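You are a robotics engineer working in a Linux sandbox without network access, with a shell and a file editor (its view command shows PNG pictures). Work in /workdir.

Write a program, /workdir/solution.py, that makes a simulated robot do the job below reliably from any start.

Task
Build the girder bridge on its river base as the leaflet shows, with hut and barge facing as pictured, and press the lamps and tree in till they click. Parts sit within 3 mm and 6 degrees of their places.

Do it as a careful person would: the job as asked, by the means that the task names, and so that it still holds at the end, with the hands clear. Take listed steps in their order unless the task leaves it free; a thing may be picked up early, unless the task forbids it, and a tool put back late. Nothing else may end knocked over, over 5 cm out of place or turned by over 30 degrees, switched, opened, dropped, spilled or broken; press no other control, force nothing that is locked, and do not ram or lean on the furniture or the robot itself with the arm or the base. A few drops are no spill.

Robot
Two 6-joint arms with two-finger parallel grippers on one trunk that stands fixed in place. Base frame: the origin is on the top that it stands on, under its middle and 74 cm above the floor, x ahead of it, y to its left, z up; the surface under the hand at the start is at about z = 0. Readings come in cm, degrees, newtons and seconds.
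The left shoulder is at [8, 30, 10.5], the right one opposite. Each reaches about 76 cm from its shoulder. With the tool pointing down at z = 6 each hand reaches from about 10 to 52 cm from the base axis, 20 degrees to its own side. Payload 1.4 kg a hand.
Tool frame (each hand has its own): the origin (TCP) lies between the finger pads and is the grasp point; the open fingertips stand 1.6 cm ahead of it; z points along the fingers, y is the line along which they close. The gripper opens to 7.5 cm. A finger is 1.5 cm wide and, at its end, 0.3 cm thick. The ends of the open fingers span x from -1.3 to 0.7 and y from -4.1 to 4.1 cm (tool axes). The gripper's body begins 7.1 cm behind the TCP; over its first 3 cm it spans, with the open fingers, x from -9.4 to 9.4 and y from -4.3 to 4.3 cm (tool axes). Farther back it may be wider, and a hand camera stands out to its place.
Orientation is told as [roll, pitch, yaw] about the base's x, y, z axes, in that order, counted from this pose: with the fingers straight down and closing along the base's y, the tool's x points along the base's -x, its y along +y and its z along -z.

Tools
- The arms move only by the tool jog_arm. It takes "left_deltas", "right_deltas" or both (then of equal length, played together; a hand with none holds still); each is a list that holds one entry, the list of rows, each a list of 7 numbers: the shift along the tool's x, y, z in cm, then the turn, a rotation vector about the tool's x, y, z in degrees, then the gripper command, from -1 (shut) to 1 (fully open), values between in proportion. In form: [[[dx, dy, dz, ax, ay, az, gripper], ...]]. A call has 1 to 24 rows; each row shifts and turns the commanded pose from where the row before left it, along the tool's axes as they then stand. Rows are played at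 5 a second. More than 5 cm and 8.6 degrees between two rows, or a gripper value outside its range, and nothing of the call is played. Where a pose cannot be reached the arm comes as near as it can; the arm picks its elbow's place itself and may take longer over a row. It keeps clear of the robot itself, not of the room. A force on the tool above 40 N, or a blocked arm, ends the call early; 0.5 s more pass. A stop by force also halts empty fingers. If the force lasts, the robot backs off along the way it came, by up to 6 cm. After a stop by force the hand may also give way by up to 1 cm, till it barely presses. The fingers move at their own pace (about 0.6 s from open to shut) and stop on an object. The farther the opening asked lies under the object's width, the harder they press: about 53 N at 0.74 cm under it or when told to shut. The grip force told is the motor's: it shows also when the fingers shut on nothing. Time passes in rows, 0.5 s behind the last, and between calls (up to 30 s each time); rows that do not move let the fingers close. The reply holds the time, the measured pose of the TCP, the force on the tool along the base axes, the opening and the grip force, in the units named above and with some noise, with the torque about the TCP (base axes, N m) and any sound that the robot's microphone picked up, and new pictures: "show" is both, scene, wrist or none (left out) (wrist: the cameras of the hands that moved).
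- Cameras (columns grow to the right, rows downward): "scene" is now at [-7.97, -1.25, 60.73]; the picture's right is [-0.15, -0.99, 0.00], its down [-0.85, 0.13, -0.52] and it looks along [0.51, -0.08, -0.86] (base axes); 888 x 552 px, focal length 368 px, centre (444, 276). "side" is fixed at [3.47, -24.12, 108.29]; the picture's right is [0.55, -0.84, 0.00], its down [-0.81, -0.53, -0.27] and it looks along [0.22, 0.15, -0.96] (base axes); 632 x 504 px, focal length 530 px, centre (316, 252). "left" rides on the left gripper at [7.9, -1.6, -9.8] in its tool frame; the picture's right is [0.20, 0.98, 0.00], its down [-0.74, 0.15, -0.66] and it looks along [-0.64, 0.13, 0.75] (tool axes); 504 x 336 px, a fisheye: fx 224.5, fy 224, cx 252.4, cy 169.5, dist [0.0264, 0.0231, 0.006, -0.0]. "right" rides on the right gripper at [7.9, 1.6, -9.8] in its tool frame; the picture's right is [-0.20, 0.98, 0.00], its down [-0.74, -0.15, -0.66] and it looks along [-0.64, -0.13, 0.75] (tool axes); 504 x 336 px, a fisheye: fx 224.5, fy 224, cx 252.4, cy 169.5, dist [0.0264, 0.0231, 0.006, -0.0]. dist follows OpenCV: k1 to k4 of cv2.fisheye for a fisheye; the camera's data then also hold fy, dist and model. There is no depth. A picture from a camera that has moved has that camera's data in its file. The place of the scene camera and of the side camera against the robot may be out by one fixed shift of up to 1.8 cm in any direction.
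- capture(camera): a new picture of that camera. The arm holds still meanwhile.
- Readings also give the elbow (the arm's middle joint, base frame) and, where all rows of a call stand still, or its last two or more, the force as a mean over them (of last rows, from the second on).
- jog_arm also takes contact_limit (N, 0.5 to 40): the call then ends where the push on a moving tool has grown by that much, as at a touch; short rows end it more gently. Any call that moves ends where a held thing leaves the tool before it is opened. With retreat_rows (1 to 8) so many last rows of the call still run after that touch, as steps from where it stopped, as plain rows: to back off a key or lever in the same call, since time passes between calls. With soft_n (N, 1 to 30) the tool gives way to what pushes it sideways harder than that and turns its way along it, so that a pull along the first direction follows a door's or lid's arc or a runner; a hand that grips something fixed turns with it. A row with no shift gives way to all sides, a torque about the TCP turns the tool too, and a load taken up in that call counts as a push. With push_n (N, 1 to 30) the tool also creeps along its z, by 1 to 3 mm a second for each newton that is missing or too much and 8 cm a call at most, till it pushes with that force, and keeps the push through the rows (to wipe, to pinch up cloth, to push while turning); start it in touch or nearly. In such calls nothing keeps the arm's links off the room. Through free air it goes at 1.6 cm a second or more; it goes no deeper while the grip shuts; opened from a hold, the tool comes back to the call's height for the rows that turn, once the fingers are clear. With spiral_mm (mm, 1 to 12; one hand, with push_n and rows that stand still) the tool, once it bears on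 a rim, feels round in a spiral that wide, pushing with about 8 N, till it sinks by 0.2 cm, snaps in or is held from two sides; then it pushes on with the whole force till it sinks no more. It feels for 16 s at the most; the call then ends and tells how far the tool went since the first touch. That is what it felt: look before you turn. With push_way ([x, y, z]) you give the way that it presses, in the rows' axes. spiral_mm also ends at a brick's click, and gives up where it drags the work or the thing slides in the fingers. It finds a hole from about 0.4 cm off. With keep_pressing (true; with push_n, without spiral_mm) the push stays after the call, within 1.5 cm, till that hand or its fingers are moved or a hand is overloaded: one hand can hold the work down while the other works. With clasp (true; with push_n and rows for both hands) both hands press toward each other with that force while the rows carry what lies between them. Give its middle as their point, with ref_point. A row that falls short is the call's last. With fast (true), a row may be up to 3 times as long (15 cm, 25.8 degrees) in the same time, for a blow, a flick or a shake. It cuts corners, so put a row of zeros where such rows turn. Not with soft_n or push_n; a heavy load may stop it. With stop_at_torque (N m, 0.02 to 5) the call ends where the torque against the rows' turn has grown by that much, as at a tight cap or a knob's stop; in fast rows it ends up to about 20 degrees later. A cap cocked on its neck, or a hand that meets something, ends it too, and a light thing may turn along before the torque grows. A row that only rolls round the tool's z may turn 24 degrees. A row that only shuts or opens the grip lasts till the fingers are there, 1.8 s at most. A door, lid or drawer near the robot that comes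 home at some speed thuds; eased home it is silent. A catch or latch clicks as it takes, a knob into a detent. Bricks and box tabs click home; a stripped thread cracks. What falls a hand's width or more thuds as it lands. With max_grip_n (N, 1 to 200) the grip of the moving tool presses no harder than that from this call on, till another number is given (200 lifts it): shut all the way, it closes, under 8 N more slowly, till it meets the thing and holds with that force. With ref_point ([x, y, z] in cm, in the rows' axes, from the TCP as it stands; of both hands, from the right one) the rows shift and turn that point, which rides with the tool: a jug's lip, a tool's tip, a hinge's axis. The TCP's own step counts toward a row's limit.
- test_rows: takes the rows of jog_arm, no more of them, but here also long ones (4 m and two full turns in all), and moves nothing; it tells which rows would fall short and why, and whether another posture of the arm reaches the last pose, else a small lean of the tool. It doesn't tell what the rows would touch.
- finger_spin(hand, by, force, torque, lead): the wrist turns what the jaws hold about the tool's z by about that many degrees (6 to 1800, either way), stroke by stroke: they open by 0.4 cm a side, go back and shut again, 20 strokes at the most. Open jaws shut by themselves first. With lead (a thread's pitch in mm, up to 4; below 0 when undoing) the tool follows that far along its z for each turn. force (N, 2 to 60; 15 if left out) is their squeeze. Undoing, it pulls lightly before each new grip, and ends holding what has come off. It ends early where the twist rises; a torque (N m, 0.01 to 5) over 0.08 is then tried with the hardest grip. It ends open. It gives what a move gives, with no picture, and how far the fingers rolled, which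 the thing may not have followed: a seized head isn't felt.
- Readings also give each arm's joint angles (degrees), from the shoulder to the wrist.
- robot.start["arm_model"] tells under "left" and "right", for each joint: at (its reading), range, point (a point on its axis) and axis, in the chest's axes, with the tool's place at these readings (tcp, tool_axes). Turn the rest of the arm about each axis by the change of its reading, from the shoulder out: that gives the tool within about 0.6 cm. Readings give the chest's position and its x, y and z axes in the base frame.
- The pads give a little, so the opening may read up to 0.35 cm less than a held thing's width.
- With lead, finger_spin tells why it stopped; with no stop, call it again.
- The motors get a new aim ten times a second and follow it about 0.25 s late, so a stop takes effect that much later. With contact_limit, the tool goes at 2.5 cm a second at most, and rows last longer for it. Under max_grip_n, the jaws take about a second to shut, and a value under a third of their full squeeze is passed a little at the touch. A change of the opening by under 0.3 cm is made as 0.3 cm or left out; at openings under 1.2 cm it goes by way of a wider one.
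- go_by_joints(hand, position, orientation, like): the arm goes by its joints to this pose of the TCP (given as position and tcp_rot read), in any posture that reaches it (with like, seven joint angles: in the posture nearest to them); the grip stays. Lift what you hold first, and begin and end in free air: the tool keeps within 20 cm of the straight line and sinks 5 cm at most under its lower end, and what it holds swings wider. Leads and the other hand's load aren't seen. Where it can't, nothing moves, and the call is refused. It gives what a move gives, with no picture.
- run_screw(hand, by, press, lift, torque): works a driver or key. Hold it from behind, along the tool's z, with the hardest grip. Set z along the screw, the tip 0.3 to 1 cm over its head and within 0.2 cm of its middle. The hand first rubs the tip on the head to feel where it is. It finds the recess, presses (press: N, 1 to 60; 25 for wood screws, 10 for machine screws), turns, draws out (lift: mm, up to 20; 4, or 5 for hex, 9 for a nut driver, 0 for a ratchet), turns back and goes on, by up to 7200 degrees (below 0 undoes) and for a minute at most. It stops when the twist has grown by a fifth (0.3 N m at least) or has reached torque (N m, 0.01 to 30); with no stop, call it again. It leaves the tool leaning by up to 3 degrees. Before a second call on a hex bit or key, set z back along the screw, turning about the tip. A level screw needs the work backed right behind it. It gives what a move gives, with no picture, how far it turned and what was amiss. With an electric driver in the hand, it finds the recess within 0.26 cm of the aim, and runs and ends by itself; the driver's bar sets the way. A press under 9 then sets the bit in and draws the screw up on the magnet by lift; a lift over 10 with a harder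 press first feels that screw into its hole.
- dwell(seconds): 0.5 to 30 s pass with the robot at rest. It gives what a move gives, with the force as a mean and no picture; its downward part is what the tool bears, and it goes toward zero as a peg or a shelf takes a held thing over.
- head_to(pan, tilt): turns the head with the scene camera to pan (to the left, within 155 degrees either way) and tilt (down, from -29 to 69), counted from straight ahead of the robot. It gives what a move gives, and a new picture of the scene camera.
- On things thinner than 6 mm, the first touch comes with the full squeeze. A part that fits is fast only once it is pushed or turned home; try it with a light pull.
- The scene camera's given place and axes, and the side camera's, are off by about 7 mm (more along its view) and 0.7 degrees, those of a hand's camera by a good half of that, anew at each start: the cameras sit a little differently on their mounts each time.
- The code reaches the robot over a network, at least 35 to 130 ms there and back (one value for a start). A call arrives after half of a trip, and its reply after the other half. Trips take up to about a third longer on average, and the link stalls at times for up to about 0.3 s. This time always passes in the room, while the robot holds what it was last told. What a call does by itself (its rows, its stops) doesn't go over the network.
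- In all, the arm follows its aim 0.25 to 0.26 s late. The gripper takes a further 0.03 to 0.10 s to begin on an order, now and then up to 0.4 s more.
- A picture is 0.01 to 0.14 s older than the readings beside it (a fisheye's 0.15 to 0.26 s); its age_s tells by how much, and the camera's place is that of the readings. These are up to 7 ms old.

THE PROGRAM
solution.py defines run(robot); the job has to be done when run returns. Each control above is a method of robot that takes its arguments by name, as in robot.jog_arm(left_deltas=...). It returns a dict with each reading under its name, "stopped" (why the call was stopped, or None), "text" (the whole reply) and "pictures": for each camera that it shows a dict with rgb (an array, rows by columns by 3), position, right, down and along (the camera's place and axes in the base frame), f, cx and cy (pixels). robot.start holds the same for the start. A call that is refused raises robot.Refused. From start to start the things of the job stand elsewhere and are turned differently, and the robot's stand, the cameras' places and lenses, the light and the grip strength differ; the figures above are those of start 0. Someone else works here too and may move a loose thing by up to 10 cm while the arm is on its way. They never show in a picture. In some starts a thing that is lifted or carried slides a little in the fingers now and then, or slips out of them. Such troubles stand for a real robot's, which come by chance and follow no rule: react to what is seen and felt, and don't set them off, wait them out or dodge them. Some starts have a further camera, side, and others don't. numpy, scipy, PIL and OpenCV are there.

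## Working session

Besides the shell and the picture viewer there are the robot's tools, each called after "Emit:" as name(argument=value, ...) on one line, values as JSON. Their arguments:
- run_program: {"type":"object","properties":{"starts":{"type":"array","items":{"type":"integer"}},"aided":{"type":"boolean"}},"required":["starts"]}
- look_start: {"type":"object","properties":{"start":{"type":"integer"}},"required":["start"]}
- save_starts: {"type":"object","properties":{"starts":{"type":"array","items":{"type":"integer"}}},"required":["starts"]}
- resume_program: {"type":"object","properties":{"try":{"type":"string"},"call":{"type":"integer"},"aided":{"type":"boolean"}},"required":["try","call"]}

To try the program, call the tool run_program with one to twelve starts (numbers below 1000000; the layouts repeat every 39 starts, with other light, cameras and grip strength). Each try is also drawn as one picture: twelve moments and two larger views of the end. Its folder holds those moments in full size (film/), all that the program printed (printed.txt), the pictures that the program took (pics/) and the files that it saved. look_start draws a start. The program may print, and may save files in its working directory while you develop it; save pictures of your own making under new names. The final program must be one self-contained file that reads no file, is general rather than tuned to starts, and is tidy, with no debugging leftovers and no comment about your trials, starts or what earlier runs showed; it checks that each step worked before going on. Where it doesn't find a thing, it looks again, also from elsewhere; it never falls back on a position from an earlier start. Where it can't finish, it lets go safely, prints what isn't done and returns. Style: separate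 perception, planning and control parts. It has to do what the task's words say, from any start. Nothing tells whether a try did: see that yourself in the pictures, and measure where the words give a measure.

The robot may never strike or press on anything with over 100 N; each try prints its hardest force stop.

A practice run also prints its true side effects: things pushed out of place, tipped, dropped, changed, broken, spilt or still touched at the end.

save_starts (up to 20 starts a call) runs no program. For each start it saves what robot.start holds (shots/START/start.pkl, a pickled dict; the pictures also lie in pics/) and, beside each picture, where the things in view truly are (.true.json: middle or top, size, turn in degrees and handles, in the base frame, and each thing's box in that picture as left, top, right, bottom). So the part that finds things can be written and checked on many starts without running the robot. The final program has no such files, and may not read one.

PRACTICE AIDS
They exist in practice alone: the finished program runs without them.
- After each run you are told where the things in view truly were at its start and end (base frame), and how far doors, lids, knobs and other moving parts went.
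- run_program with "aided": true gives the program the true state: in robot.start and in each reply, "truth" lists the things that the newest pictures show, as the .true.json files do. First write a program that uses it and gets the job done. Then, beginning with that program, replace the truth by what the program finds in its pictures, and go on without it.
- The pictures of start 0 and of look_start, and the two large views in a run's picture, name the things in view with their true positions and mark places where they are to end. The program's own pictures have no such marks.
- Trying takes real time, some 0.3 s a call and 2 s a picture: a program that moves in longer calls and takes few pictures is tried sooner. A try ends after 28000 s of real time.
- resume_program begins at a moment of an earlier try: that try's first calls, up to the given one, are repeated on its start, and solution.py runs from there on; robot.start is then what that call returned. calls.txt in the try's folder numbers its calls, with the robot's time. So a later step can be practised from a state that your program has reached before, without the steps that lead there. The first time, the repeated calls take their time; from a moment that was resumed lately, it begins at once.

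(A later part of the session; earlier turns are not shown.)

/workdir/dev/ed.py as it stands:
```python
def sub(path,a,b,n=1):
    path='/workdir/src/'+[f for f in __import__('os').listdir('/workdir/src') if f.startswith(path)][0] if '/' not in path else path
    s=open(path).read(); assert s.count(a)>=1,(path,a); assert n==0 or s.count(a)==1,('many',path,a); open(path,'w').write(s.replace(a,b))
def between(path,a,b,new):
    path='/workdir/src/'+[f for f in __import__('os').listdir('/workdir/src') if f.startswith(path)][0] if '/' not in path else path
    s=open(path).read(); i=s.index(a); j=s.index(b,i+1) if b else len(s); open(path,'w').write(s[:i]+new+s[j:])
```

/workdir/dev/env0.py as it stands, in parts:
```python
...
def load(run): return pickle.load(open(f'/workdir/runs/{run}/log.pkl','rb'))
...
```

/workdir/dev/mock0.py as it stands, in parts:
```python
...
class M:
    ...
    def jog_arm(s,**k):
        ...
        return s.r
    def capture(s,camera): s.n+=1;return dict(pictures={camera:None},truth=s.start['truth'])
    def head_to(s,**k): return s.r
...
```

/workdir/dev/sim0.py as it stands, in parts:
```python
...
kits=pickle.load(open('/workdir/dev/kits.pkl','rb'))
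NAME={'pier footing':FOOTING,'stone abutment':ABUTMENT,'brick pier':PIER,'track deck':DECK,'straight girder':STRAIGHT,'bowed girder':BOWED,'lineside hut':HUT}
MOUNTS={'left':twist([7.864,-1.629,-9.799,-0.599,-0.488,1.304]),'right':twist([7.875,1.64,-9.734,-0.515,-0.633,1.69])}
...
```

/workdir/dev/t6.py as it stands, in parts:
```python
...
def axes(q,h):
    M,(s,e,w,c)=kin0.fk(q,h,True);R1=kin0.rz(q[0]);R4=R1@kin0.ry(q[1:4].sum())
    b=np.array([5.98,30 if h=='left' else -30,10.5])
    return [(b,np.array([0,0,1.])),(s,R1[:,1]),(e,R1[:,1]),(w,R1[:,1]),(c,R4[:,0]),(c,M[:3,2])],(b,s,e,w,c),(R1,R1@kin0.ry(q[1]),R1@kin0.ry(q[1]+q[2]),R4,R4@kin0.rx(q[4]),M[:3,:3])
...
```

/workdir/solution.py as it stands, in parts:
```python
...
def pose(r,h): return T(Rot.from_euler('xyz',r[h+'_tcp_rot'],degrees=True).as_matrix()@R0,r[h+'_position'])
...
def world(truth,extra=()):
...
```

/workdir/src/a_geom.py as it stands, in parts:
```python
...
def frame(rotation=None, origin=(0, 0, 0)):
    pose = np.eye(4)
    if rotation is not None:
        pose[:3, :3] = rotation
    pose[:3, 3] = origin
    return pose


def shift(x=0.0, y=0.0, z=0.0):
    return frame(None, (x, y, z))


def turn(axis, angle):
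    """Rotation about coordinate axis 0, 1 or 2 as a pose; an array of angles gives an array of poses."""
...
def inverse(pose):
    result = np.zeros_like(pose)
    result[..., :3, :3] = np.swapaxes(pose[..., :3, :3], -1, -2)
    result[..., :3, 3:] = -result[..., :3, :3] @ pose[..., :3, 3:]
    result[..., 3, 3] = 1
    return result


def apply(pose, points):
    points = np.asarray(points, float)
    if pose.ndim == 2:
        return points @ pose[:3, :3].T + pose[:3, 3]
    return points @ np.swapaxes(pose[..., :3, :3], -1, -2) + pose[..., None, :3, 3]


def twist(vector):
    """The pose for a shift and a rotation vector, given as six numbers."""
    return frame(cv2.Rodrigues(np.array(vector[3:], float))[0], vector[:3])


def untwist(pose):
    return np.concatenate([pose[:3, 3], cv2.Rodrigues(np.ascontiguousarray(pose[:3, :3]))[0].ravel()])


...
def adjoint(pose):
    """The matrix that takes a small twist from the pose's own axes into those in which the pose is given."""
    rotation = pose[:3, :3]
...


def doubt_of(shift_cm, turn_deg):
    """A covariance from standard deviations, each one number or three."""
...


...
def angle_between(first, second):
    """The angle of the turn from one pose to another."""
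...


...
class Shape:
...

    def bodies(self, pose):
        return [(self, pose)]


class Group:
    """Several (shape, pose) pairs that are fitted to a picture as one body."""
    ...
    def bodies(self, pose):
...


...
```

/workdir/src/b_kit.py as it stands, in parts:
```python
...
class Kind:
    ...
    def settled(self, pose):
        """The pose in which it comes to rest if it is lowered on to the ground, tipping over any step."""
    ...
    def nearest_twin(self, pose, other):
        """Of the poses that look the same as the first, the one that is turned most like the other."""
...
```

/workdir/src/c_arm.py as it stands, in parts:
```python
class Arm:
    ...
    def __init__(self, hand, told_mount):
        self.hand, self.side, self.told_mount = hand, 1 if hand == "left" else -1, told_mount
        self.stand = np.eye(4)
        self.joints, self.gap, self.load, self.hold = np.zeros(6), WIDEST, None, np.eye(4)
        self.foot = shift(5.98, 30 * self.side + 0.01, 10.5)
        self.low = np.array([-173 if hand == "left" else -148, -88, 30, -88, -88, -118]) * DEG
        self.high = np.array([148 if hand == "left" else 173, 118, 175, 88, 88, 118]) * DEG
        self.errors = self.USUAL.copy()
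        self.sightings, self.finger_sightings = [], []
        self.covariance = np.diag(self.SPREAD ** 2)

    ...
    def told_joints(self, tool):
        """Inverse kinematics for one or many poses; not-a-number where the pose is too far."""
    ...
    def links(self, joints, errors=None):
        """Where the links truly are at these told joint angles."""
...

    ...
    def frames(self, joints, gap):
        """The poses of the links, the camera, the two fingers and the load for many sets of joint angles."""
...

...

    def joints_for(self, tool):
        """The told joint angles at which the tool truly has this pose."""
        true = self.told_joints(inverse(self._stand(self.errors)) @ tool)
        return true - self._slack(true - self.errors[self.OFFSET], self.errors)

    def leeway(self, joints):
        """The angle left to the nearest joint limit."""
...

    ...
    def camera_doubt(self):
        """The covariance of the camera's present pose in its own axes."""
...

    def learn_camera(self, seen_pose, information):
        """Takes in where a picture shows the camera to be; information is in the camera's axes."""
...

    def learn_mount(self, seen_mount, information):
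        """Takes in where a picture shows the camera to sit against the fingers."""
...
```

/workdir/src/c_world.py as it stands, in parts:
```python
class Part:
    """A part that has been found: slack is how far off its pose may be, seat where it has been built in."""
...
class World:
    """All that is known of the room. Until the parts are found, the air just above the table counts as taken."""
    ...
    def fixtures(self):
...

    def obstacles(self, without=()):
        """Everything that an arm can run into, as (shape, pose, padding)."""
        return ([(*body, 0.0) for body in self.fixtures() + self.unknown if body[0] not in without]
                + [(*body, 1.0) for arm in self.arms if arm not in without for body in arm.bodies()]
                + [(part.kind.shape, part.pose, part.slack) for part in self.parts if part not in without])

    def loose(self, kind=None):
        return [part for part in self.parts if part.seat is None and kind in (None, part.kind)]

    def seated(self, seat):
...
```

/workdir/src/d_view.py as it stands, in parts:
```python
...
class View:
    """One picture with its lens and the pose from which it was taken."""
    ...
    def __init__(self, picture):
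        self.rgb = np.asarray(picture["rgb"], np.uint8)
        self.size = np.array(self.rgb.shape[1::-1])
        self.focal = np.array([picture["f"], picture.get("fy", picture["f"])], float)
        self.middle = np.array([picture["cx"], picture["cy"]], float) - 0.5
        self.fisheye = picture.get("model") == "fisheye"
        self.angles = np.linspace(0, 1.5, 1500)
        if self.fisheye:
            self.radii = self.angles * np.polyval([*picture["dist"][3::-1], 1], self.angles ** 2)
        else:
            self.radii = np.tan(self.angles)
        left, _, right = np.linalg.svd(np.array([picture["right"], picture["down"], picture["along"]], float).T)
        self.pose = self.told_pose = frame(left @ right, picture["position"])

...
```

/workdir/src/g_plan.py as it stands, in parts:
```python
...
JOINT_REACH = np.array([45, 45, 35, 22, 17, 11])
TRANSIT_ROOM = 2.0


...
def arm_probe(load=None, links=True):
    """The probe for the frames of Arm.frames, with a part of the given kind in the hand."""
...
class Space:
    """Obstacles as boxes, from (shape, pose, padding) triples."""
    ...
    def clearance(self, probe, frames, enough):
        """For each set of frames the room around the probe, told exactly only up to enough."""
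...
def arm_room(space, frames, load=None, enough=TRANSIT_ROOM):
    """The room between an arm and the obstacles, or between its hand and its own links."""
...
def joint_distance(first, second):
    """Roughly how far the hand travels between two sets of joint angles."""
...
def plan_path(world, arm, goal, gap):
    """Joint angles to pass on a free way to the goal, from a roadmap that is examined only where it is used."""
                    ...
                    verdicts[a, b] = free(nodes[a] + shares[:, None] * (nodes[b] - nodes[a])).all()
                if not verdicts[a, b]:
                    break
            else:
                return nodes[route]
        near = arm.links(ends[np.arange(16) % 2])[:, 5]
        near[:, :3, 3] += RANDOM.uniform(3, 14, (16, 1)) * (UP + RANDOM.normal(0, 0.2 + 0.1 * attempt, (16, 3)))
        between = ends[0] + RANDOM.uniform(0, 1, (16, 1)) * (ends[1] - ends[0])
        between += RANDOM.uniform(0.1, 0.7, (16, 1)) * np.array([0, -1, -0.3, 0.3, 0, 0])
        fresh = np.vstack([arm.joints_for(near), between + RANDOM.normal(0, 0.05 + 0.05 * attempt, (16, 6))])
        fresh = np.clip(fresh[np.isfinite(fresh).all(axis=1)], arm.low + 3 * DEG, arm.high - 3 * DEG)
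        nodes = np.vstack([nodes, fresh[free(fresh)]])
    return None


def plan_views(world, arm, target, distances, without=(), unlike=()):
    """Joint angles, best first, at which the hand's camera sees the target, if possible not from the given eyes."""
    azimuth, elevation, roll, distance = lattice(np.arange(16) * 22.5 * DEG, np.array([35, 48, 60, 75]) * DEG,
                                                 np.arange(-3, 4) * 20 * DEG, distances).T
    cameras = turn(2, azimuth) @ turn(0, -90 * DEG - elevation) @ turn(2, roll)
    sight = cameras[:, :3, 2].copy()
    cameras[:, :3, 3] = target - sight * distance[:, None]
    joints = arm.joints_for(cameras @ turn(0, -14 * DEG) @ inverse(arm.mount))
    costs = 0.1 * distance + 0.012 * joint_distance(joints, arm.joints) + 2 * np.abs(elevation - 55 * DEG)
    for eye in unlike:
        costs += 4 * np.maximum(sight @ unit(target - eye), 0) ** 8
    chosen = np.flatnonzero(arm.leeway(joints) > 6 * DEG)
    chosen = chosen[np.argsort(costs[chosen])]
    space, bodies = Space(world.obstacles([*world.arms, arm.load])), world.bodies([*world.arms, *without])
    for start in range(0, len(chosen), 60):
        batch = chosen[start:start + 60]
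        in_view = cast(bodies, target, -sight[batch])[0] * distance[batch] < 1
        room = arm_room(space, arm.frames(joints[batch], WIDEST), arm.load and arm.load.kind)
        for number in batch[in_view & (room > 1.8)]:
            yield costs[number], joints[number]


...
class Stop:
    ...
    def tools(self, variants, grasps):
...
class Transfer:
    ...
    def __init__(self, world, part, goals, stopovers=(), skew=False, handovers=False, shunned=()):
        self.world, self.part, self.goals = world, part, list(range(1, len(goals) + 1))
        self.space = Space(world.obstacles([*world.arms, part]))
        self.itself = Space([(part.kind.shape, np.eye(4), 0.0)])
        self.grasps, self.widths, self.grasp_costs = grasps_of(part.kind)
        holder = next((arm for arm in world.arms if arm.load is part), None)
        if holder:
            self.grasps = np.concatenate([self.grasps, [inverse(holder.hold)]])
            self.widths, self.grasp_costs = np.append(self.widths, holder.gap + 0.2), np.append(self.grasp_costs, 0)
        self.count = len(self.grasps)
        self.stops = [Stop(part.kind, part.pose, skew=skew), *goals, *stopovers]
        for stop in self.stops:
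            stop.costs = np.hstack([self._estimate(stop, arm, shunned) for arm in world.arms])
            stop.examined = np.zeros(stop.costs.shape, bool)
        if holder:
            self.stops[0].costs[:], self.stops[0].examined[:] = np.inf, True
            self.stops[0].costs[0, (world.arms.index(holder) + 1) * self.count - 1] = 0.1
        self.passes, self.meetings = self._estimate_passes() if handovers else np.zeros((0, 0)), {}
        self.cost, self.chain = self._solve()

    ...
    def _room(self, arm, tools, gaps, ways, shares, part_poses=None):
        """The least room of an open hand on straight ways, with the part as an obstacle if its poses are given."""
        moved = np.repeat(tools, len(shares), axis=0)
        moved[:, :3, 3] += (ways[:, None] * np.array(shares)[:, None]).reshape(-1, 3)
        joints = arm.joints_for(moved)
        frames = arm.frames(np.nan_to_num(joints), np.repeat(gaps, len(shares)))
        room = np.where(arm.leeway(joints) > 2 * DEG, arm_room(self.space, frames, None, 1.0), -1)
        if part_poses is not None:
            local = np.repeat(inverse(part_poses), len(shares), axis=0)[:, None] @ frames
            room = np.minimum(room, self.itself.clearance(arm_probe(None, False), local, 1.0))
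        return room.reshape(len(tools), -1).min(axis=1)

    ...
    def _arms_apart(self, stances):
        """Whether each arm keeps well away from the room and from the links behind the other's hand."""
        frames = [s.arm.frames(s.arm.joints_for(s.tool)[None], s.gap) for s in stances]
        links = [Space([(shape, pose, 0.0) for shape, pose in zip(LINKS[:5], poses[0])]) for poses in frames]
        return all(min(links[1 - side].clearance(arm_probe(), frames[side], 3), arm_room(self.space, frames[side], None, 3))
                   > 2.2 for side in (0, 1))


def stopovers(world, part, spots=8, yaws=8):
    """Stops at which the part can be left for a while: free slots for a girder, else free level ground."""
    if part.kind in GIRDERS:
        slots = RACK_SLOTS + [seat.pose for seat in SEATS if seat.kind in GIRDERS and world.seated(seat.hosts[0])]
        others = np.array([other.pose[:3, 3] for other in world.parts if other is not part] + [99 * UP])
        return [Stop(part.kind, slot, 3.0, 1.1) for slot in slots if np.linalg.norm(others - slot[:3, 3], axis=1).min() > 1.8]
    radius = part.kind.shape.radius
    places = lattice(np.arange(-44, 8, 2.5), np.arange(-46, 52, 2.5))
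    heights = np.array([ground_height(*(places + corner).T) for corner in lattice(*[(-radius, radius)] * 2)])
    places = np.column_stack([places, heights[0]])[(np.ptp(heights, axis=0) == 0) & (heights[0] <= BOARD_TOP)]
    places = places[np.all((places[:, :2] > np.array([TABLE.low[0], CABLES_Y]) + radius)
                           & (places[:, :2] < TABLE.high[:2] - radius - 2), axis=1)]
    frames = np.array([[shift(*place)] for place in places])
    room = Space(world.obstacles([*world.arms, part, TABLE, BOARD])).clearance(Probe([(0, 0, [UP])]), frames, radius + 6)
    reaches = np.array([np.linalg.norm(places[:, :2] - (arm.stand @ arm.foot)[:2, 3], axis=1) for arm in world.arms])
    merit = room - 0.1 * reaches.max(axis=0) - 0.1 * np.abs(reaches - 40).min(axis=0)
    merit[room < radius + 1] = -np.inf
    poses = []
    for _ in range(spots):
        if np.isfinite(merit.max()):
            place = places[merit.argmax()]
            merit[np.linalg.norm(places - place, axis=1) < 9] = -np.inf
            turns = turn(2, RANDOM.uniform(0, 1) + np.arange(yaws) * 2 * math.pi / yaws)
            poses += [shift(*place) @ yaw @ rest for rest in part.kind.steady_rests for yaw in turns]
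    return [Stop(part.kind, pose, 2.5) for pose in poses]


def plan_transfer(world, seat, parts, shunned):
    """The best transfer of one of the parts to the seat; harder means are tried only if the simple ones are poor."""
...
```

```bash
cd /workdir/dev; python - <<'E'
from ed import *
sub('c_arm','''        self.stand = np.eye(4)
''','''        self.stand, self.parked = np.eye(4), np.array([85 * self.side, 12, 70, 70, 0, 0]) * DEG
''')
between('c_arm','    def bodies(self','    def joints_for','''    def bodies(self, joints=None):
        return list(zip(ARM_SHAPES, self.frames(np.array([self.joints if joints is None else joints]), self.gap)[0]))

''')
between('c_world','    def obstacles','    def loose','''    def obstacles(self, without=(), parked=False):
        """Everything that an arm can run into, as (shape, pose, padding), with the arms as they are or parked."""
        return ([(*body, 0.0) for body in self.fixtures() + self.unknown if body[0] not in without]
                + [(*body, 0.5) for arm in self.arms if arm not in without
                   for body in arm.bodies(arm.parked if parked else None)]
                + [(part.kind.shape, part.pose, part.slack) for part in self.parts if part not in without])

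''')
sub('g_','self.space = Space(world.obstacles([*world.arms, part]))','self.spaces = {arm: Space(world.obstacles([arm, part], parked=True)) for arm in world.arms}')
sub('g_','arm_room(self.space, frames, None, 1.0)','arm_room(self.spaces[arm], frames, None, 1.0)')
sub('g_','''        return all(min(links[1 - side].clearance(arm_probe(), frames[side], 3), arm_room(self.space, frames[side], None, 3))
                   > 2.2 for side in (0, 1))''','''        return all(other.clearance(arm_probe(), own, 3) > 2.2 and arm_room(self.spaces[stance.arm], own) > 1.9
                   for stance, own, other in zip(stances, frames, links[::-1]))''')
sub('g_','Space(world.obstacles([*world.arms, arm.load]))','Space(world.obstacles([arm, arm.load], parked=True))')
sub('g_','''        between += RANDOM.uniform(0.1, 0.7, (16, 1)) * np.array([0, -1, -0.3, 0.3, 0, 0])
''','''        between[:, 1:5] += RANDOM.uniform(0.2, 1, (16, 1)) * (TUCKED[np.arange(16) % 2] - between[:, 1:5])
''')
sub('g_','TRANSIT_ROOM = 2.0','TRANSIT_ROOM = 2.0\nTUCKED = np.array([(-15, 70, 80, 0), (-45, 125, 80, 0)]) * DEG')
sub('g_','merit[room < radius + 1] = -np.inf','merit[(room < radius + 1) | (apply(inverse(world.stand), places)[:, 0] < 11)] = -np.inf')
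E
cat > ../src/e_track.py <<'E'
LANDMARKS = Group([(shape, np.eye(4)) for shape in (BASE, RACKS, BOARD)])


def carried(doubt, pose, into):
    """A covariance given in the axes of one pose, in the axes of another."""
    carry = adjoint(inverse(into) @ pose)
    return carry @ doubt @ carry.T


def blur_levels(view, doubt, pose, radius):
    """The scales, coarse to fine, at which edges must be sought for a body whose pose has this covariance."""
    reach = math.sqrt(np.trace(doubt[:3, :3]) + radius ** 2 * np.trace(doubt[3:, 3:]) / 3)
    pixels = reach / np.linalg.norm(pose[:3, 3] - view.eye) * view.focal[0]
    return (5, 3, 1.7, 1, 1) if pixels > 11 else (3, 1.7, 1, 1) if pixels > 6 else (1.7, 1, 1)


def fit_landmarks(world, view):
    """Fits base, racks and board; the result is the identity if the view's pose is right. None if they don't show."""
    sights = [(view, world.bodies([shape for shape, _ in LANDMARKS.members]))]
    rough = math.sqrt(np.trace(view.doubt[3:, 3:]) + np.trace(view.doubt[:3, :3]) / 600) * view.focal[0] > 3.5
    fits = [Fit(LANDMARKS, np.eye(4), carried(2 * view.doubt, view.pose, np.eye(4)), sights,
                (5, 3, 1.7, 1, 1) if rough else (2, 1, 1), most=520) for _ in range(3 if rough else 1)]
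    best = max(fits, key=lambda fit: fit.quality)
    return best if best.quality > (0.38 if view.fisheye else 0.3) and best.support > 120 else None


def wrist_view(world, arm, picture):
    """The view for a picture of a hand's camera. The picture also improves the model of the arm's errors."""
    view = View(picture)
    if not arm.finger_sightings:
        arm.told_mount = inverse(arm.told_tool(arm.joints)) @ view.pose
    arm.joints = arm.told_joints(view.pose @ inverse(arm.told_mount))
    view.pose, view.doubt = arm.tool @ arm.mount, arm.camera_doubt()
    if arm.load:
        arm.load.pose = arm.tool @ arm.hold
    elif len(arm.finger_sightings) < 10:
        fingers = Group([(shape, inverse(arm.tool) @ pose) for shape, pose in arm.bodies() if shape in FINGERS])
        doubt = carried(2 * arm.covariance[Arm.MOUNT, Arm.MOUNT] + doubt_of(0.05, 0.1), view.pose, arm.tool)
        fit = Fit(fingers, arm.tool, doubt, [(view, world.bodies(FINGERS))], (4, 2, 1, 1))
        if fit.quality > 0.45:
            seen = inverse(fit.pose) @ view.pose
            arm.learn_mount(seen, adjoint(seen).T @ fit.information @ adjoint(seen))
            view.pose, view.doubt = arm.tool @ arm.mount, arm.camera_doubt()
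    fit = fit_landmarks(world, view)
    if fit:
        seen = inverse(fit.pose) @ view.pose
        arm.learn_camera(seen, adjoint(seen).T @ fit.information @ adjoint(seen))
        view.pose, view.doubt = arm.tool @ arm.mount, carried(2 * fit.covariance, np.eye(4), seen)
        view.kit, view.anchored = view.pose @ inverse(seen), True
    return view


def refit_resting(world, part, view, slide=0.4, spin=5.0):
    """Measures a part that lies or stands near its known pose anew. Tells whether it was seen."""
    guess = view.kit @ part.pose
    level = any(abs(guess[2, :3] @ (rest @ twin)[2, :3]) > 0.9995 for rest in part.kind.rests
                for twin in part.kind.symmetries) and not part.kind.round
    rise, tip = (0.08, 1.0) if level else (0.2, 3.0)
    doubt = carried(doubt_of((slide, slide, rise), (tip, tip, spin)), shift(*part.centre), guess)
    fit = fit_part(world, part, view, guess, doubt + carried(view.doubt, view.pose, guess))
    if fit.quality > 0.36:
        part.pose, part.slack = fit.pose, min(part.slack, 0.2)
    return fit.quality > 0.36


def fit_part(world, part, view, guess, doubt, tries=1):
    shape = part.kind.shape
    if part.kind.round:
        doubt = doubt * np.outer(*[(1, 1, 1, 1, 1, 0.01)] * 2)
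    sights, levels = [(view, world.bodies([part]))], blur_levels(view, doubt, guess, shape.radius)
    fits = [Fit(shape, guess, doubt, sights, levels) for _ in range(tries)]
    return max(fits, key=lambda fit: fit.quality)


def refit_held(world, arm, view):
    """Measures how the part sits in the fingers, searching widely if it has slid. Tells whether it was seen."""
    guess, best = arm.tool @ arm.hold, None
    for slide, swing, tries in ((0.12, 2.5, 1), (0.45, 10, 3)):
        doubt = carried(doubt_of((slide, 0.06, slide), (1, swing, 1)), arm.tool @ shift(*FINGERTIP), guess)
        fit = fit_part(world, arm.load, view, guess, doubt, tries)
        if best is None or fit.quality > best.quality + 0.04:
            best = fit
        if best.quality > 0.48:
            break
    if best.quality > 0.3:
        arm.load.pose, arm.hold = best.pose, inverse(arm.tool) @ best.pose
    return best.quality > 0.3


def seat_offset(world, seat, view):
    """How the seat, or the parts that carry it, lie against the plan in this view."""
    hosts = [world.seated(host) for host in seat.hosts]
    if not hosts:
        return view.kit
    guess = view.kit @ seat.pose
    carriers = Group([(host.kind.shape, inverse(seat.pose) @ host.pose) for host in hosts])
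    doubt = carried(view.doubt, view.pose, guess) + doubt_of((0.07, 0.07, 0.03), (0.2, 0.2, 0.8))
    fit = Fit(carriers, guess, doubt, [(view, world.bodies(hosts))], (1.5, 1, 1))
    return fit.pose @ inverse(seat.pose) if fit.quality > 0.36 and fit.support > 40 else view.kit


E
cat > ../src/h_rig.py <<'E'
# ======================================================================================================
# Control
# ======================================================================================================

class Setback(Exception):
    """A step has not gone as planned, so the builder has to look and plan again."""


def told_tool(reply, hand):
    roll, pitch, yaw = np.array(reply[f"{hand}_tcp_rot"]) * DEG
    return shift(*reply[f"{hand}_position"]) @ turn(2, yaw) @ turn(1, pitch) @ turn(0, roll) @ turn(1, math.pi)


class Rig:
    """Moves the robot, and keeps the world's arms in step with its readings."""

    def __init__(self, robot):
        self.robot = robot
        self.world = World([Arm(hand, inverse(told_tool(robot.start, hand)) @ View(robot.start["pictures"][hand]).pose)
                            for hand in HANDS])
        self.openings = dict.fromkeys(self.world.arms, WIDEST)
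        self.read(robot.start)

    def read(self, reply):
        self.reply = reply
        for arm in self.world.arms:
            arm.joints, arm.gap = arm.told_joints(told_tool(reply, arm.hand)), reply[f"{arm.hand}_finger_gap"]
            if arm.load:
                arm.load.pose = arm.tool @ arm.hold

    def force(self, arm):
        """The force on the tool, in the kit's axes."""
        force = self.reply.get(f"{arm.hand}_mean force", self.reply[f"{arm.hand}_ft_force"])
        return arm.stand[:3, :3] @ force

    def play(self, arm, joints=(), still=0, **options):
        """Passes through the joint angles, one row each, and rests for some rows. Tells why it stopped, if it did."""
        poses = arm.told_tool(np.vstack([arm.joints, *joints]))
        steps = [untwist(step) for step in inverse(poses[:-1]) @ poses[1:]] + [np.zeros(6)] * still
        rows = [[*step[:3].tolist(), *(step[3:] / DEG).tolist(), 2 * float(self.openings[arm]) / WIDEST - 1]
                for step in steps]
        for start in range(0, len(rows), 24):
            self.read(self.robot.jog_arm(**{f"{arm.hand}_deltas": [rows[start:start + 24]]}, **options))
            if self.reply["stopped"]:
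                break
        return self.reply["stopped"]

    def grip(self, arm, opening):
        if abs(opening - self.openings[arm]) > 0.05:
            self.openings[arm] = opening
            self.play(arm, still=2)

    def slide(self, arm, *tools, pace=1.0, still=2, **options):
        """Takes the tool through some poses on straight lines, at so many cm a row."""
        poses = [arm.tool]
        for tool in tools:
            start, step = poses[-1], untwist(inverse(poses[-1]) @ tool)
            rows = math.ceil(max(np.linalg.norm(step[:3]) / pace, np.linalg.norm(step[3:]) / (4 * DEG), 1))
            poses += [start @ twist(step * row / rows) for row in range(1, rows + 1)]
        joints = arm.joints_for(np.array(poses))
        joints = joints[1:] + arm.joints - joints[0]
        if arm.leeway(joints).min() < -3 * DEG:
            raise Setback("a pose is out of reach")
        return self.play(arm, np.clip(joints, arm.low, arm.high), still, **options)

    def reach(self, arm, *tools, tolerance=0.12, **options):
        """Slides, and then makes up for what the soft joints have left of the way."""
        stopped = self.slide(arm, *tools, **options)
        for _ in range(2):
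            if not stopped and np.linalg.norm((arm.tool - tools[-1])[:3, 3]) > tolerance:
                stopped = self.slide(arm, tools[-1], **options)
        return stopped

    def travel(self, arm, goal):
        """Takes the arm to some joint angles on a free way."""
        path = plan_path(self.world, arm, goal, max(arm.gap, self.openings[arm])) if arm.leeway(goal) > 0 else None
        if path is None:
            raise Setback("there is no free way")
        for number, joints in enumerate(path[1:], 2):
            poses = arm.told_tool(np.linspace(arm.joints, joints, 12))
            effort = max(joint_distance(arm.joints, joints) / 6, angle_between(poses[1:], poses[:-1]).max() / DEG)
            rows = int(effort + 2 * effort ** 0.5 + 1)
            shares = (1 - np.cos(np.linspace(0, math.pi, rows + 1)[1:, None])) / 2
            stopped = self.play(arm, arm.joints + shares * (joints - arm.joints), 2 * (number == len(path)), fast=True)
            if stopped:
                raise Setback(stopped)

    def park(self, arm):
        if joint_distance(arm.joints, arm.parked) > 3:
            self.travel(arm, arm.parked)

    def make_way(self, arm):
        for other in self.world.arms:
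            if other is not arm:
                self.park(other)

    def look(self, arm):
        return wrist_view(self.world, arm, self.robot.capture(camera=arm.hand)["pictures"][arm.hand])


E
cat > x1.py <<'E'
# experiment: truth-based parts, direct transfers
import pickle,time
np.set_printoptions(precision=2,suppress=True,linewidth=200,legacy='1.25')
LOG=open('log.txt','w');SHOTS=[]
def log(*a): print(*a,file=LOG,flush=True)
def tw(M): return untwist(M)/[.1,.1,.1,DEG,DEG,DEG]
_fit=Fit.__init__
def fit(self,shape,guess,*a,**k):
    _fit(self,shape,guess,*a,**k);n=next((x.name for x in KINDS if x.shape is shape),'land' if shape is LANDMARKS else 'group')
    log('      fit',n,'q%.2f n%d'%(self.quality,self.support),tw(inverse(guess)@self.pose))
    SHOTS[-1]['fits'].append((n,self.pose,self.quality))
Fit.__init__=fit
def look(self,arm):
    pic=self.robot.capture(camera=arm.hand)['pictures'][arm.hand];e=dict(pic=pic,fits=[],hand=arm.hand);SHOTS.append(e);log('    picture',len(SHOTS)-1)
    v=wrist_view(self.world,arm,pic);e.update(pose=v.pose,kit=v.kit,tool=arm.tool,gap=arm.gap,joints=arm.joints,load=arm.load and self.world.parts.index(arm.load),parts=[(p.kind.name,p.pose) for p in self.world.parts]);return v
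Rig.look=look
_play=Rig.play
def play(self,arm,joints=(),still=0,**o):
    r=_play(self,arm,joints,still,**o)
    extra=[l for l in self.reply['text'].split('\n') if not l.startswith(('time_s','left_','right_','chest','head'))]
    log('   %.1f'%self.reply['time_s'],arm.hand[0],len(joints),o,'miss',(arm.tool-arm.links(joints[-1])[5])[:3,3]*10 if len(joints) else '','F',self.force(arm),'gap',arm.gap,self.reply[arm.hand+'_gripper_force'],r or '',*extra);return r
Rig.play=play
NAME={'pier footing':FOOTING,'stone abutment':ABUTMENT,'brick pier':PIER,'track deck':DECK,'lineside hut':HUT}
def take(rig,part,st):
    w,arm=rig.world,st.arm;part.pose=st.rest;rig.make_way(arm)
    rig.travel(arm,arm.joints_for(shift(*st.away)@st.tool));rig.grip(arm,st.gap)
    refit_resting(w,part,rig.look(arm));tool=part.pose@st.reach
    rig.reach(arm,shift(*st.away)@tool,tool,pace=.8)
    refit_resting(w,part,rig.look(arm),.2,2);tool=part.pose@st.reach;log('  grasp err',tw(inverse(tool)@arm.tool))
    if np.linalg.norm((arm.tool-tool)[:3,3])>.2: rig.reach(arm,tool)
    rig.grip(arm,0);log('  width',st.width,arm.gap)
    if abs(arm.gap+.15-st.width)>.6: rig.grip(arm,st.gap);rig.slide(arm,shift(*st.away)@arm.tool);raise Setback('missed')
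    e=untwist(inverse(part.pose@st.reach)@arm.tool)*[1,0,1,0,1,0]
    arm.load,arm.hold=part,inverse(st.grasp@twist(e))
    rig.slide(arm,shift(z=part.kind.lift)@arm.tool,pace=.6);refit_held(w,arm,rig.look(arm))
def put(rig,part,st,seat):
    w,arm,k=rig.world,st.arm,part.kind;want=st.tool@inverse(st.grasp)
    rig.travel(arm,arm.joints_for(shift(z=k.lift)@want@inverse(arm.hold)))
    def see():
        v=rig.look(arm);refit_held(w,arm,v);t=(seat_offset(w,seat,v) if seat else v.kit)@want
        if k.round: t=k.nearest_twin(t,part.pose)
        log('  part vs seat',(part.pose-t)[:3,3]*10,tw(inverse(t)@part.pose)[3:]);return t
    t=see();h=k.lift-.8
    for i in range(4):
        rig.slide(arm,shift(z=h)@t@inverse(arm.hold),pace=.4);t=see()
        if np.abs((apply(part.pose,k.shape.points)-apply(t,k.shape.points))[k.shape.points[:,2]<.2,:2]).max()<.11: break
    rig.slide(arm,shift(z=h-.2)@t@inverse(arm.hold),shift(z=-.2)@t@inverse(arm.hold),pace=.25);t=see()
    if k.round and seat:
        for d in(.3,.3,.3,.3):
            rig.slide(arm,shift(z=-d)@arm.tool,pace=.15);t=see()
            if (part.pose-t)[2,3]<.08: break
    else:
        rig.slide(arm,shift(z=-.2)@arm.tool,pace=.15)
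    rig.grip(arm,st.gap);arm.load=None
    rig.slide(arm,shift(*st.away)@arm.tool,pace=.7)
    v=rig.look(arm);part.pose=st.rest;refit_resting(w,part,v,.2,2);log('  FINAL',k.name,tw(inverse(v.kit@st.rest)@part.pose))
    part.pose=inverse(v.kit)@part.pose
    if seat: part.seat,part.slack,part.pose=seat,.05,seat.pose
def run(robot):
    rig=Rig(robot);w=rig.world;tr=robot.start['truth']
    g=np.array(min([t['centre'] for t in tr if 'girder' in t['name']]));S=shift(-g[0]-16.5,35.2-g[1],0);w.stand=S
    for a in w.arms: a.stand=S
    for a in w.arms: rig.park(a)
    tr=robot.capture(camera='scene')['truth']+tr;seen=set()
    for t in tr:
        k=NAME.get(t['name'])
        if k is None or any(np.linalg.norm(p.centre-apply(S,t['centre']))<1.5 for p in w.parts): continue
        c=apply(S,t['centre']);r=min(k.rests,key=lambda r:abs(math.acos(np.clip(r[2,2],-1,1))-t['tilt']*DEG))
        P=turn(2,t['yaw']*DEG)@r;P[:3,3]+=c-apply(P,k.shape.centre);P=k.settled(P);P=k.settled(shift(*(c-apply(P,k.shape.centre)))@P);w.parts.append(Part(k,P,.4))
    for k,P in zip((STRAIGHT,BOWED,STRAIGHT,STRAIGHT,BOWED,STRAIGHT),RACK_SLOTS): w.parts.append(Part(k,P,.1))
    for P in HOLDER_HOLES[:2]: w.parts.append(Part(LAMP,P,.1))
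    for a in w.arms:
        eyes=[];rig.make_way(a)
        for i in range(3):
            q=next(plan_views(w,a,np.array([-3,np.clip((S@a.foot)[1,3],-8,8),3.]),(24,30,38,48),unlike=eyes))[1];rig.travel(a,q);eyes.append(rig.look(a).eye)
        log(a.errors/np.r_[1,1,1,[DEG]*15,1,1,1,[DEG]*3])
    w.unknown=[]
    try:
      for seat in SEATS:
        T=plan_transfer(w,seat,w.loose(seat.kind),()) if w.loose(seat.kind) and all(w.seated(h) for h in seat.hosts) else None
        log('SEAT',seat.name,T and (T.cost,[(s.arm.hand,round(math.degrees(math.acos(-s.tool[2,2]*.99999))),s.width) for s in T.chain]))
        if not T or any(s.in_air for s in T.chain): continue
        for a,b in zip(T.chain[::2],T.chain[1::2]): take(rig,T.part,a);put(rig,T.part,b,seat if b is T.chain[-1] else None)
    except Exception: import traceback;log(traceback.format_exc())
    log('cpu',time.process_time());pickle.dump(SHOTS,open('log.pkl','wb'))
E
cat > mk.sh <<'E'
#!/bin/bash
cd /workdir; cat src/*.py "$@" > solution.py; python -c "import ast;ast.parse(open('solution.py').read())"; wc -l solution.py
E
chmod +x mk.sh; python - <<'E'
from ed import *
sub('d_','self.pose = self.told_pose = frame(left @ right, picture["position"])','self.pose, self.doubt = frame(left @ right, picture["position"]), doubt_of(1.2, 0.8)\n        self.kit, self.anchored = np.eye(4), False')
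E
./mk.sh dev/x1.py; cat mock0.py
```

```text
1668 solution.py
import sys,pickle,json,copy;sys.path.insert(0,'/workdir')
from solution import *
import solution
class M:
    def __init__(s,n):
        s.start=pickle.load(open(f'/workdir/shots/{n}/start.pkl','rb'));s.start['truth']=json.load(open(f'/workdir/shots/{n}/pics/000_side.true.json'))['things'];s.r=dict(s.start);s.n=0
        from surv import things; s.start['truth']=things(n); s.start['truth'][7],s.start['truth'][0]=s.start['truth'][0],s.start['truth'][7]
    def jog_arm(s,**k):
        s.r=dict(s.r)
        for h in('left','right'):
            for row in k.get(h+'_deltas',[[]])[0]:
                f=3 if k.get('fast') else 1
                assert np.linalg.norm(row[:3])<5*f and np.linalg.norm(row[3:6])<8.6*f,row
                X=pose(s.r,h)@T(Rot.from_rotvec(row[3:6],degrees=True).as_matrix(),row[:3]);q=ik(X,h,-1);s.r['time_s']+=.2
                if h=='left': q[[0,4,5]]*=-1
                q=np.degrees(q);s.r[h+'_joint angles']=[q[0],q[1],0,q[2],q[3],q[4]+90,q[5]];s.r[h+'_position']=X[:3,3];s.r[h+'_tcp_rot']=Rot.from_matrix(X[:3,:3]@R0).as_euler('xyz',degrees=True)
        s.r['time_s']+=.6
        return s.r
    def capture(s,camera): s.n+=1;return dict(pictures={camera:None},truth=s.start['truth'])
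    def head_to(s,**k): return s.r
import os;os.chdir('/tmp')
m=M(int(sys.argv[1]));run(m);print(m.n,m.r['time_s'])
```

Emit:
run_program(starts=[13,29,0], aided=true)

```text
start 13: the program ran to its end; ended at 206 s after 112 calls; force stops 1, the hardest at 46 N; side effects: bridge abutment0 is still touched; picture: runs/007_start13/film.png
truly, at the start (base frame, cm): stone abutment middle [27.1, 14.2, 5.3], turned -81.0 degrees; pier footing middle [53.4, -26.1, 1.9], turned -47.0 degrees; brick pier middle [9.6, -9.4, 2.9], turned 49.0 degrees; stone abutment middle [55.3, -12.7, 4.8], turned 76.0 degrees; pier footing middle [31.0, -28.6, 1.9], turned 0.0 degrees; brick pier middle [34.9, -15.2, 3.8], turned -165.0 degrees; track deck middle [12.6, 43.3, 0.7], turned -70.0 degrees; straight girder middle [25.7, 50.2, 2.5], turned -90.0 degrees; straight girder middle [37.1, 50.2, 2.5], turned -90.0 degrees; track deck middle [25.8, 3.1, 1.6], turned 118.0 degrees; bowed girder middle [29.5, 50.2, 3.1], turned -90.0 degrees; bowed girder middle [40.9, 50.2, 3.1], turned -90.0 degrees; track deck middle [20.7, -8.8, 1.5], turned -169.0 degrees; straight girder middle [33.3, 50.2, 2.5], turned -90.0 degrees; straight girder middle [44.7, 50.2, 2.5], turned -90.0 degrees; lineside hut middle [29.9, 36.7, 3.0], turned -17.0 degrees
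truly, at the end (base frame, cm): stone abutment middle [42.2, 30.2, 7.5], turned -87.0 degrees; pier footing middle [44.8, 9.5, 3.2], turned 90.0 degrees; brick pier middle [9.6, -9.4, 2.9], turned 49.0 degrees; stone abutment middle [55.3, -12.7, 4.8], turned 76.0 degrees; pier footing middle [44.8, 20.5, 3.2], turned -90.0 degrees; brick pier middle [34.9, -15.2, 3.8], turned -165.0 degrees; track deck middle [12.6, 43.3, 0.7], turned -70.0 degrees; straight girder middle [25.7, 50.2, 2.5], turned -90.0 degrees; straight girder middle [37.1, 50.2, 2.5], turned -90.0 degrees; track deck middle [25.8, 3.1, 1.6], turned 118.0 degrees; bowed girder middle [29.5, 50.2, 3.1], turned -90.0 degrees; bowed girder middle [40.9, 50.2, 3.1], turned -90.0 degrees; track deck middle [20.7, -8.8, 1.5], turned -169.0 degrees; straight girder middle [33.3, 50.2, 2.5], turned -90.0 degrees; straight girder middle [44.7, 50.2, 2.5], turned -90.0 degrees; lineside hut middle [29.9, 36.7, 3.0], turned -17.0 degrees

start 29: the program ran to its end; ended at 701 s after 441 calls; force stops 0; side effects: none; picture: runs/007_start29/film.png
truly, at the start (base frame, cm): stone abutment middle [53.9, -6.7, 4.9], turned -34.0 degrees; pier footing middle [23.2, -19.5, 1.8], turned -131.0 degrees; brick pier middle [7.4, 6.6, 2.9], turned -155.0 degrees; stone abutment middle [40.4, -10.5, 5.3], turned 64.0 degrees; pier footing middle [31.7, -4.4, 2.2], turned 100.0 degrees; brick pier middle [31.9, -12.4, 3.8], turned 74.0 degrees; track deck middle [17.2, 46.5, 1.2], turned 46.0 degrees; straight girder middle [25.7, 60.2, 2.5], turned -90.0 degrees; straight girder middle [37.1, 60.2, 2.5], turned -90.0 degrees; track deck middle [25.9, 29.4, 1.6], turned 119.0 degrees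; bowed girder middle [29.5, 60.2, 3.1], turned -90.0 degrees; bowed girder middle [40.9, 60.2, 3.1], turned -90.0 degrees; track deck middle [27.2, 6.6, 1.6], turned 53.0 degrees; straight girder middle [33.3, 60.2, 2.5], turned -90.0 degrees; straight girder middle [44.7, 60.2, 2.5], turned -90.0 degrees; lineside hut middle [28.8, 43.3, 3.0], turned -45.0 degrees
truly, at the end (base frame, cm): stone abutment middle [44.9, 7.7, 6.3], turned 90.0 degrees; pier footing middle [44.9, 19.5, 3.2], turned -90.0 degrees; brick pier middle [44.9, 19.4, 6.6], turned -90.0 degrees; stone abutment middle [44.8, 37.7, 4.9], turned -118.0 degrees; pier footing middle [44.9, 30.5, 3.2], turned -90.0 degrees; brick pier middle [44.8, 30.4, 6.6], turned 90.0 degrees; track deck middle [44.8, 35.9, 8.7], turned 90.0 degrees; straight girder middle [47.2, 14.0, 10.4], turned -90.0 degrees; straight girder middle [47.1, 36.1, 9.7], turned 90.0 degrees; track deck middle [44.8, 24.9, 9.3], turned -90.0 degrees; bowed girder middle [47.1, 24.9, 11.0], turned -90.0 degrees; bowed girder middle [42.4, 24.8, 11.0], turned 90.0 degrees; track deck middle [44.9, 14.0, 9.3], turned -90.0 degrees; straight girder middle [42.5, 36.1, 9.7], turned -90.0 degrees; straight girder middle [42.5, 13.9, 10.4], turned 90.0 degrees; lineside hut middle [37.5, 41.5, 4.0], turned -91.0 degrees

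start 0: the program ran to its end; ended at 258 s after 157 calls; force stops 0; side effects: none; picture: runs/007_start0/film.png
truly, at the start (base frame, cm): stone abutment middle [47.6, -32.6, 5.3], turned 50.0 degrees; pier footing middle [34.0, -34.6, 2.2], turned -43.0 degrees; brick pier middle [51.4, -43.9, 3.8], turned 148.0 degrees; stone abutment middle [17.7, -46.6, 4.8], turned 140.0 degrees; pier footing middle [30.4, -42.9, 2.2], turned -171.0 degrees; brick pier middle [9.3, -21.1, 3.3], turned -78.0 degrees; track deck middle [11.9, 10.5, 0.7], turned 97.0 degrees; straight girder middle [25.7, 30.2, 2.5], turned -90.0 degrees; straight girder middle [37.1, 30.2, 2.5], turned -90.0 degrees; track deck middle [27.1, -3.7, 1.6], turned -109.0 degrees; bowed girder middle [29.5, 30.2, 3.1], turned -90.0 degrees; bowed girder middle [40.9, 30.2, 3.1], turned -90.0 degrees; track deck middle [19.8, -23.1, 1.4], turned -178.0 degrees; straight girder middle [33.3, 30.2, 2.5], turned -90.0 degrees; straight girder middle [44.7, 30.2, 2.5], turned -90.0 degrees; lineside hut middle [57.8, 32.2, 2.1], turned -62.0 degrees
truly, at the end (base frame, cm): stone abutment middle [44.8, -22.3, 6.3], turned 90.0 degrees; pier footing middle [44.8, 0.5, 3.2], turned -90.0 degrees; brick pier middle [44.8, -3.8, 4.6], turned 90.0 degrees; stone abutment middle [44.8, 12.3, 6.3], turned -91.0 degrees; pier footing middle [44.8, -10.5, 3.2], turned -89.0 degrees; brick pier middle [9.4, -20.8, 3.3], turned -77.0 degrees; track deck middle [11.9, 10.5, 0.7], turned 97.0 degrees; straight girder middle [25.7, 30.2, 2.5], turned -90.0 degrees; straight girder middle [37.1, 30.2, 2.5], turned -90.0 degrees; track deck middle [27.1, -3.7, 1.6], turned -109.0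 degrees; bowed girder middle [29.5, 30.2, 3.1], turned -90.0 degrees; bowed girder middle [40.9, 30.2, 3.1], turned -90.0 degrees; track deck middle [19.8, -23.1, 1.4], turned -178.0 degrees; straight girder middle [33.3, 30.2, 2.5], turned -90.0 degrees; straight girder middle [44.7, 30.2, 2.5], turned -90.0 degrees; lineside hut middle [57.8, 32.2, 2.1], turned -62.0 degrees
```

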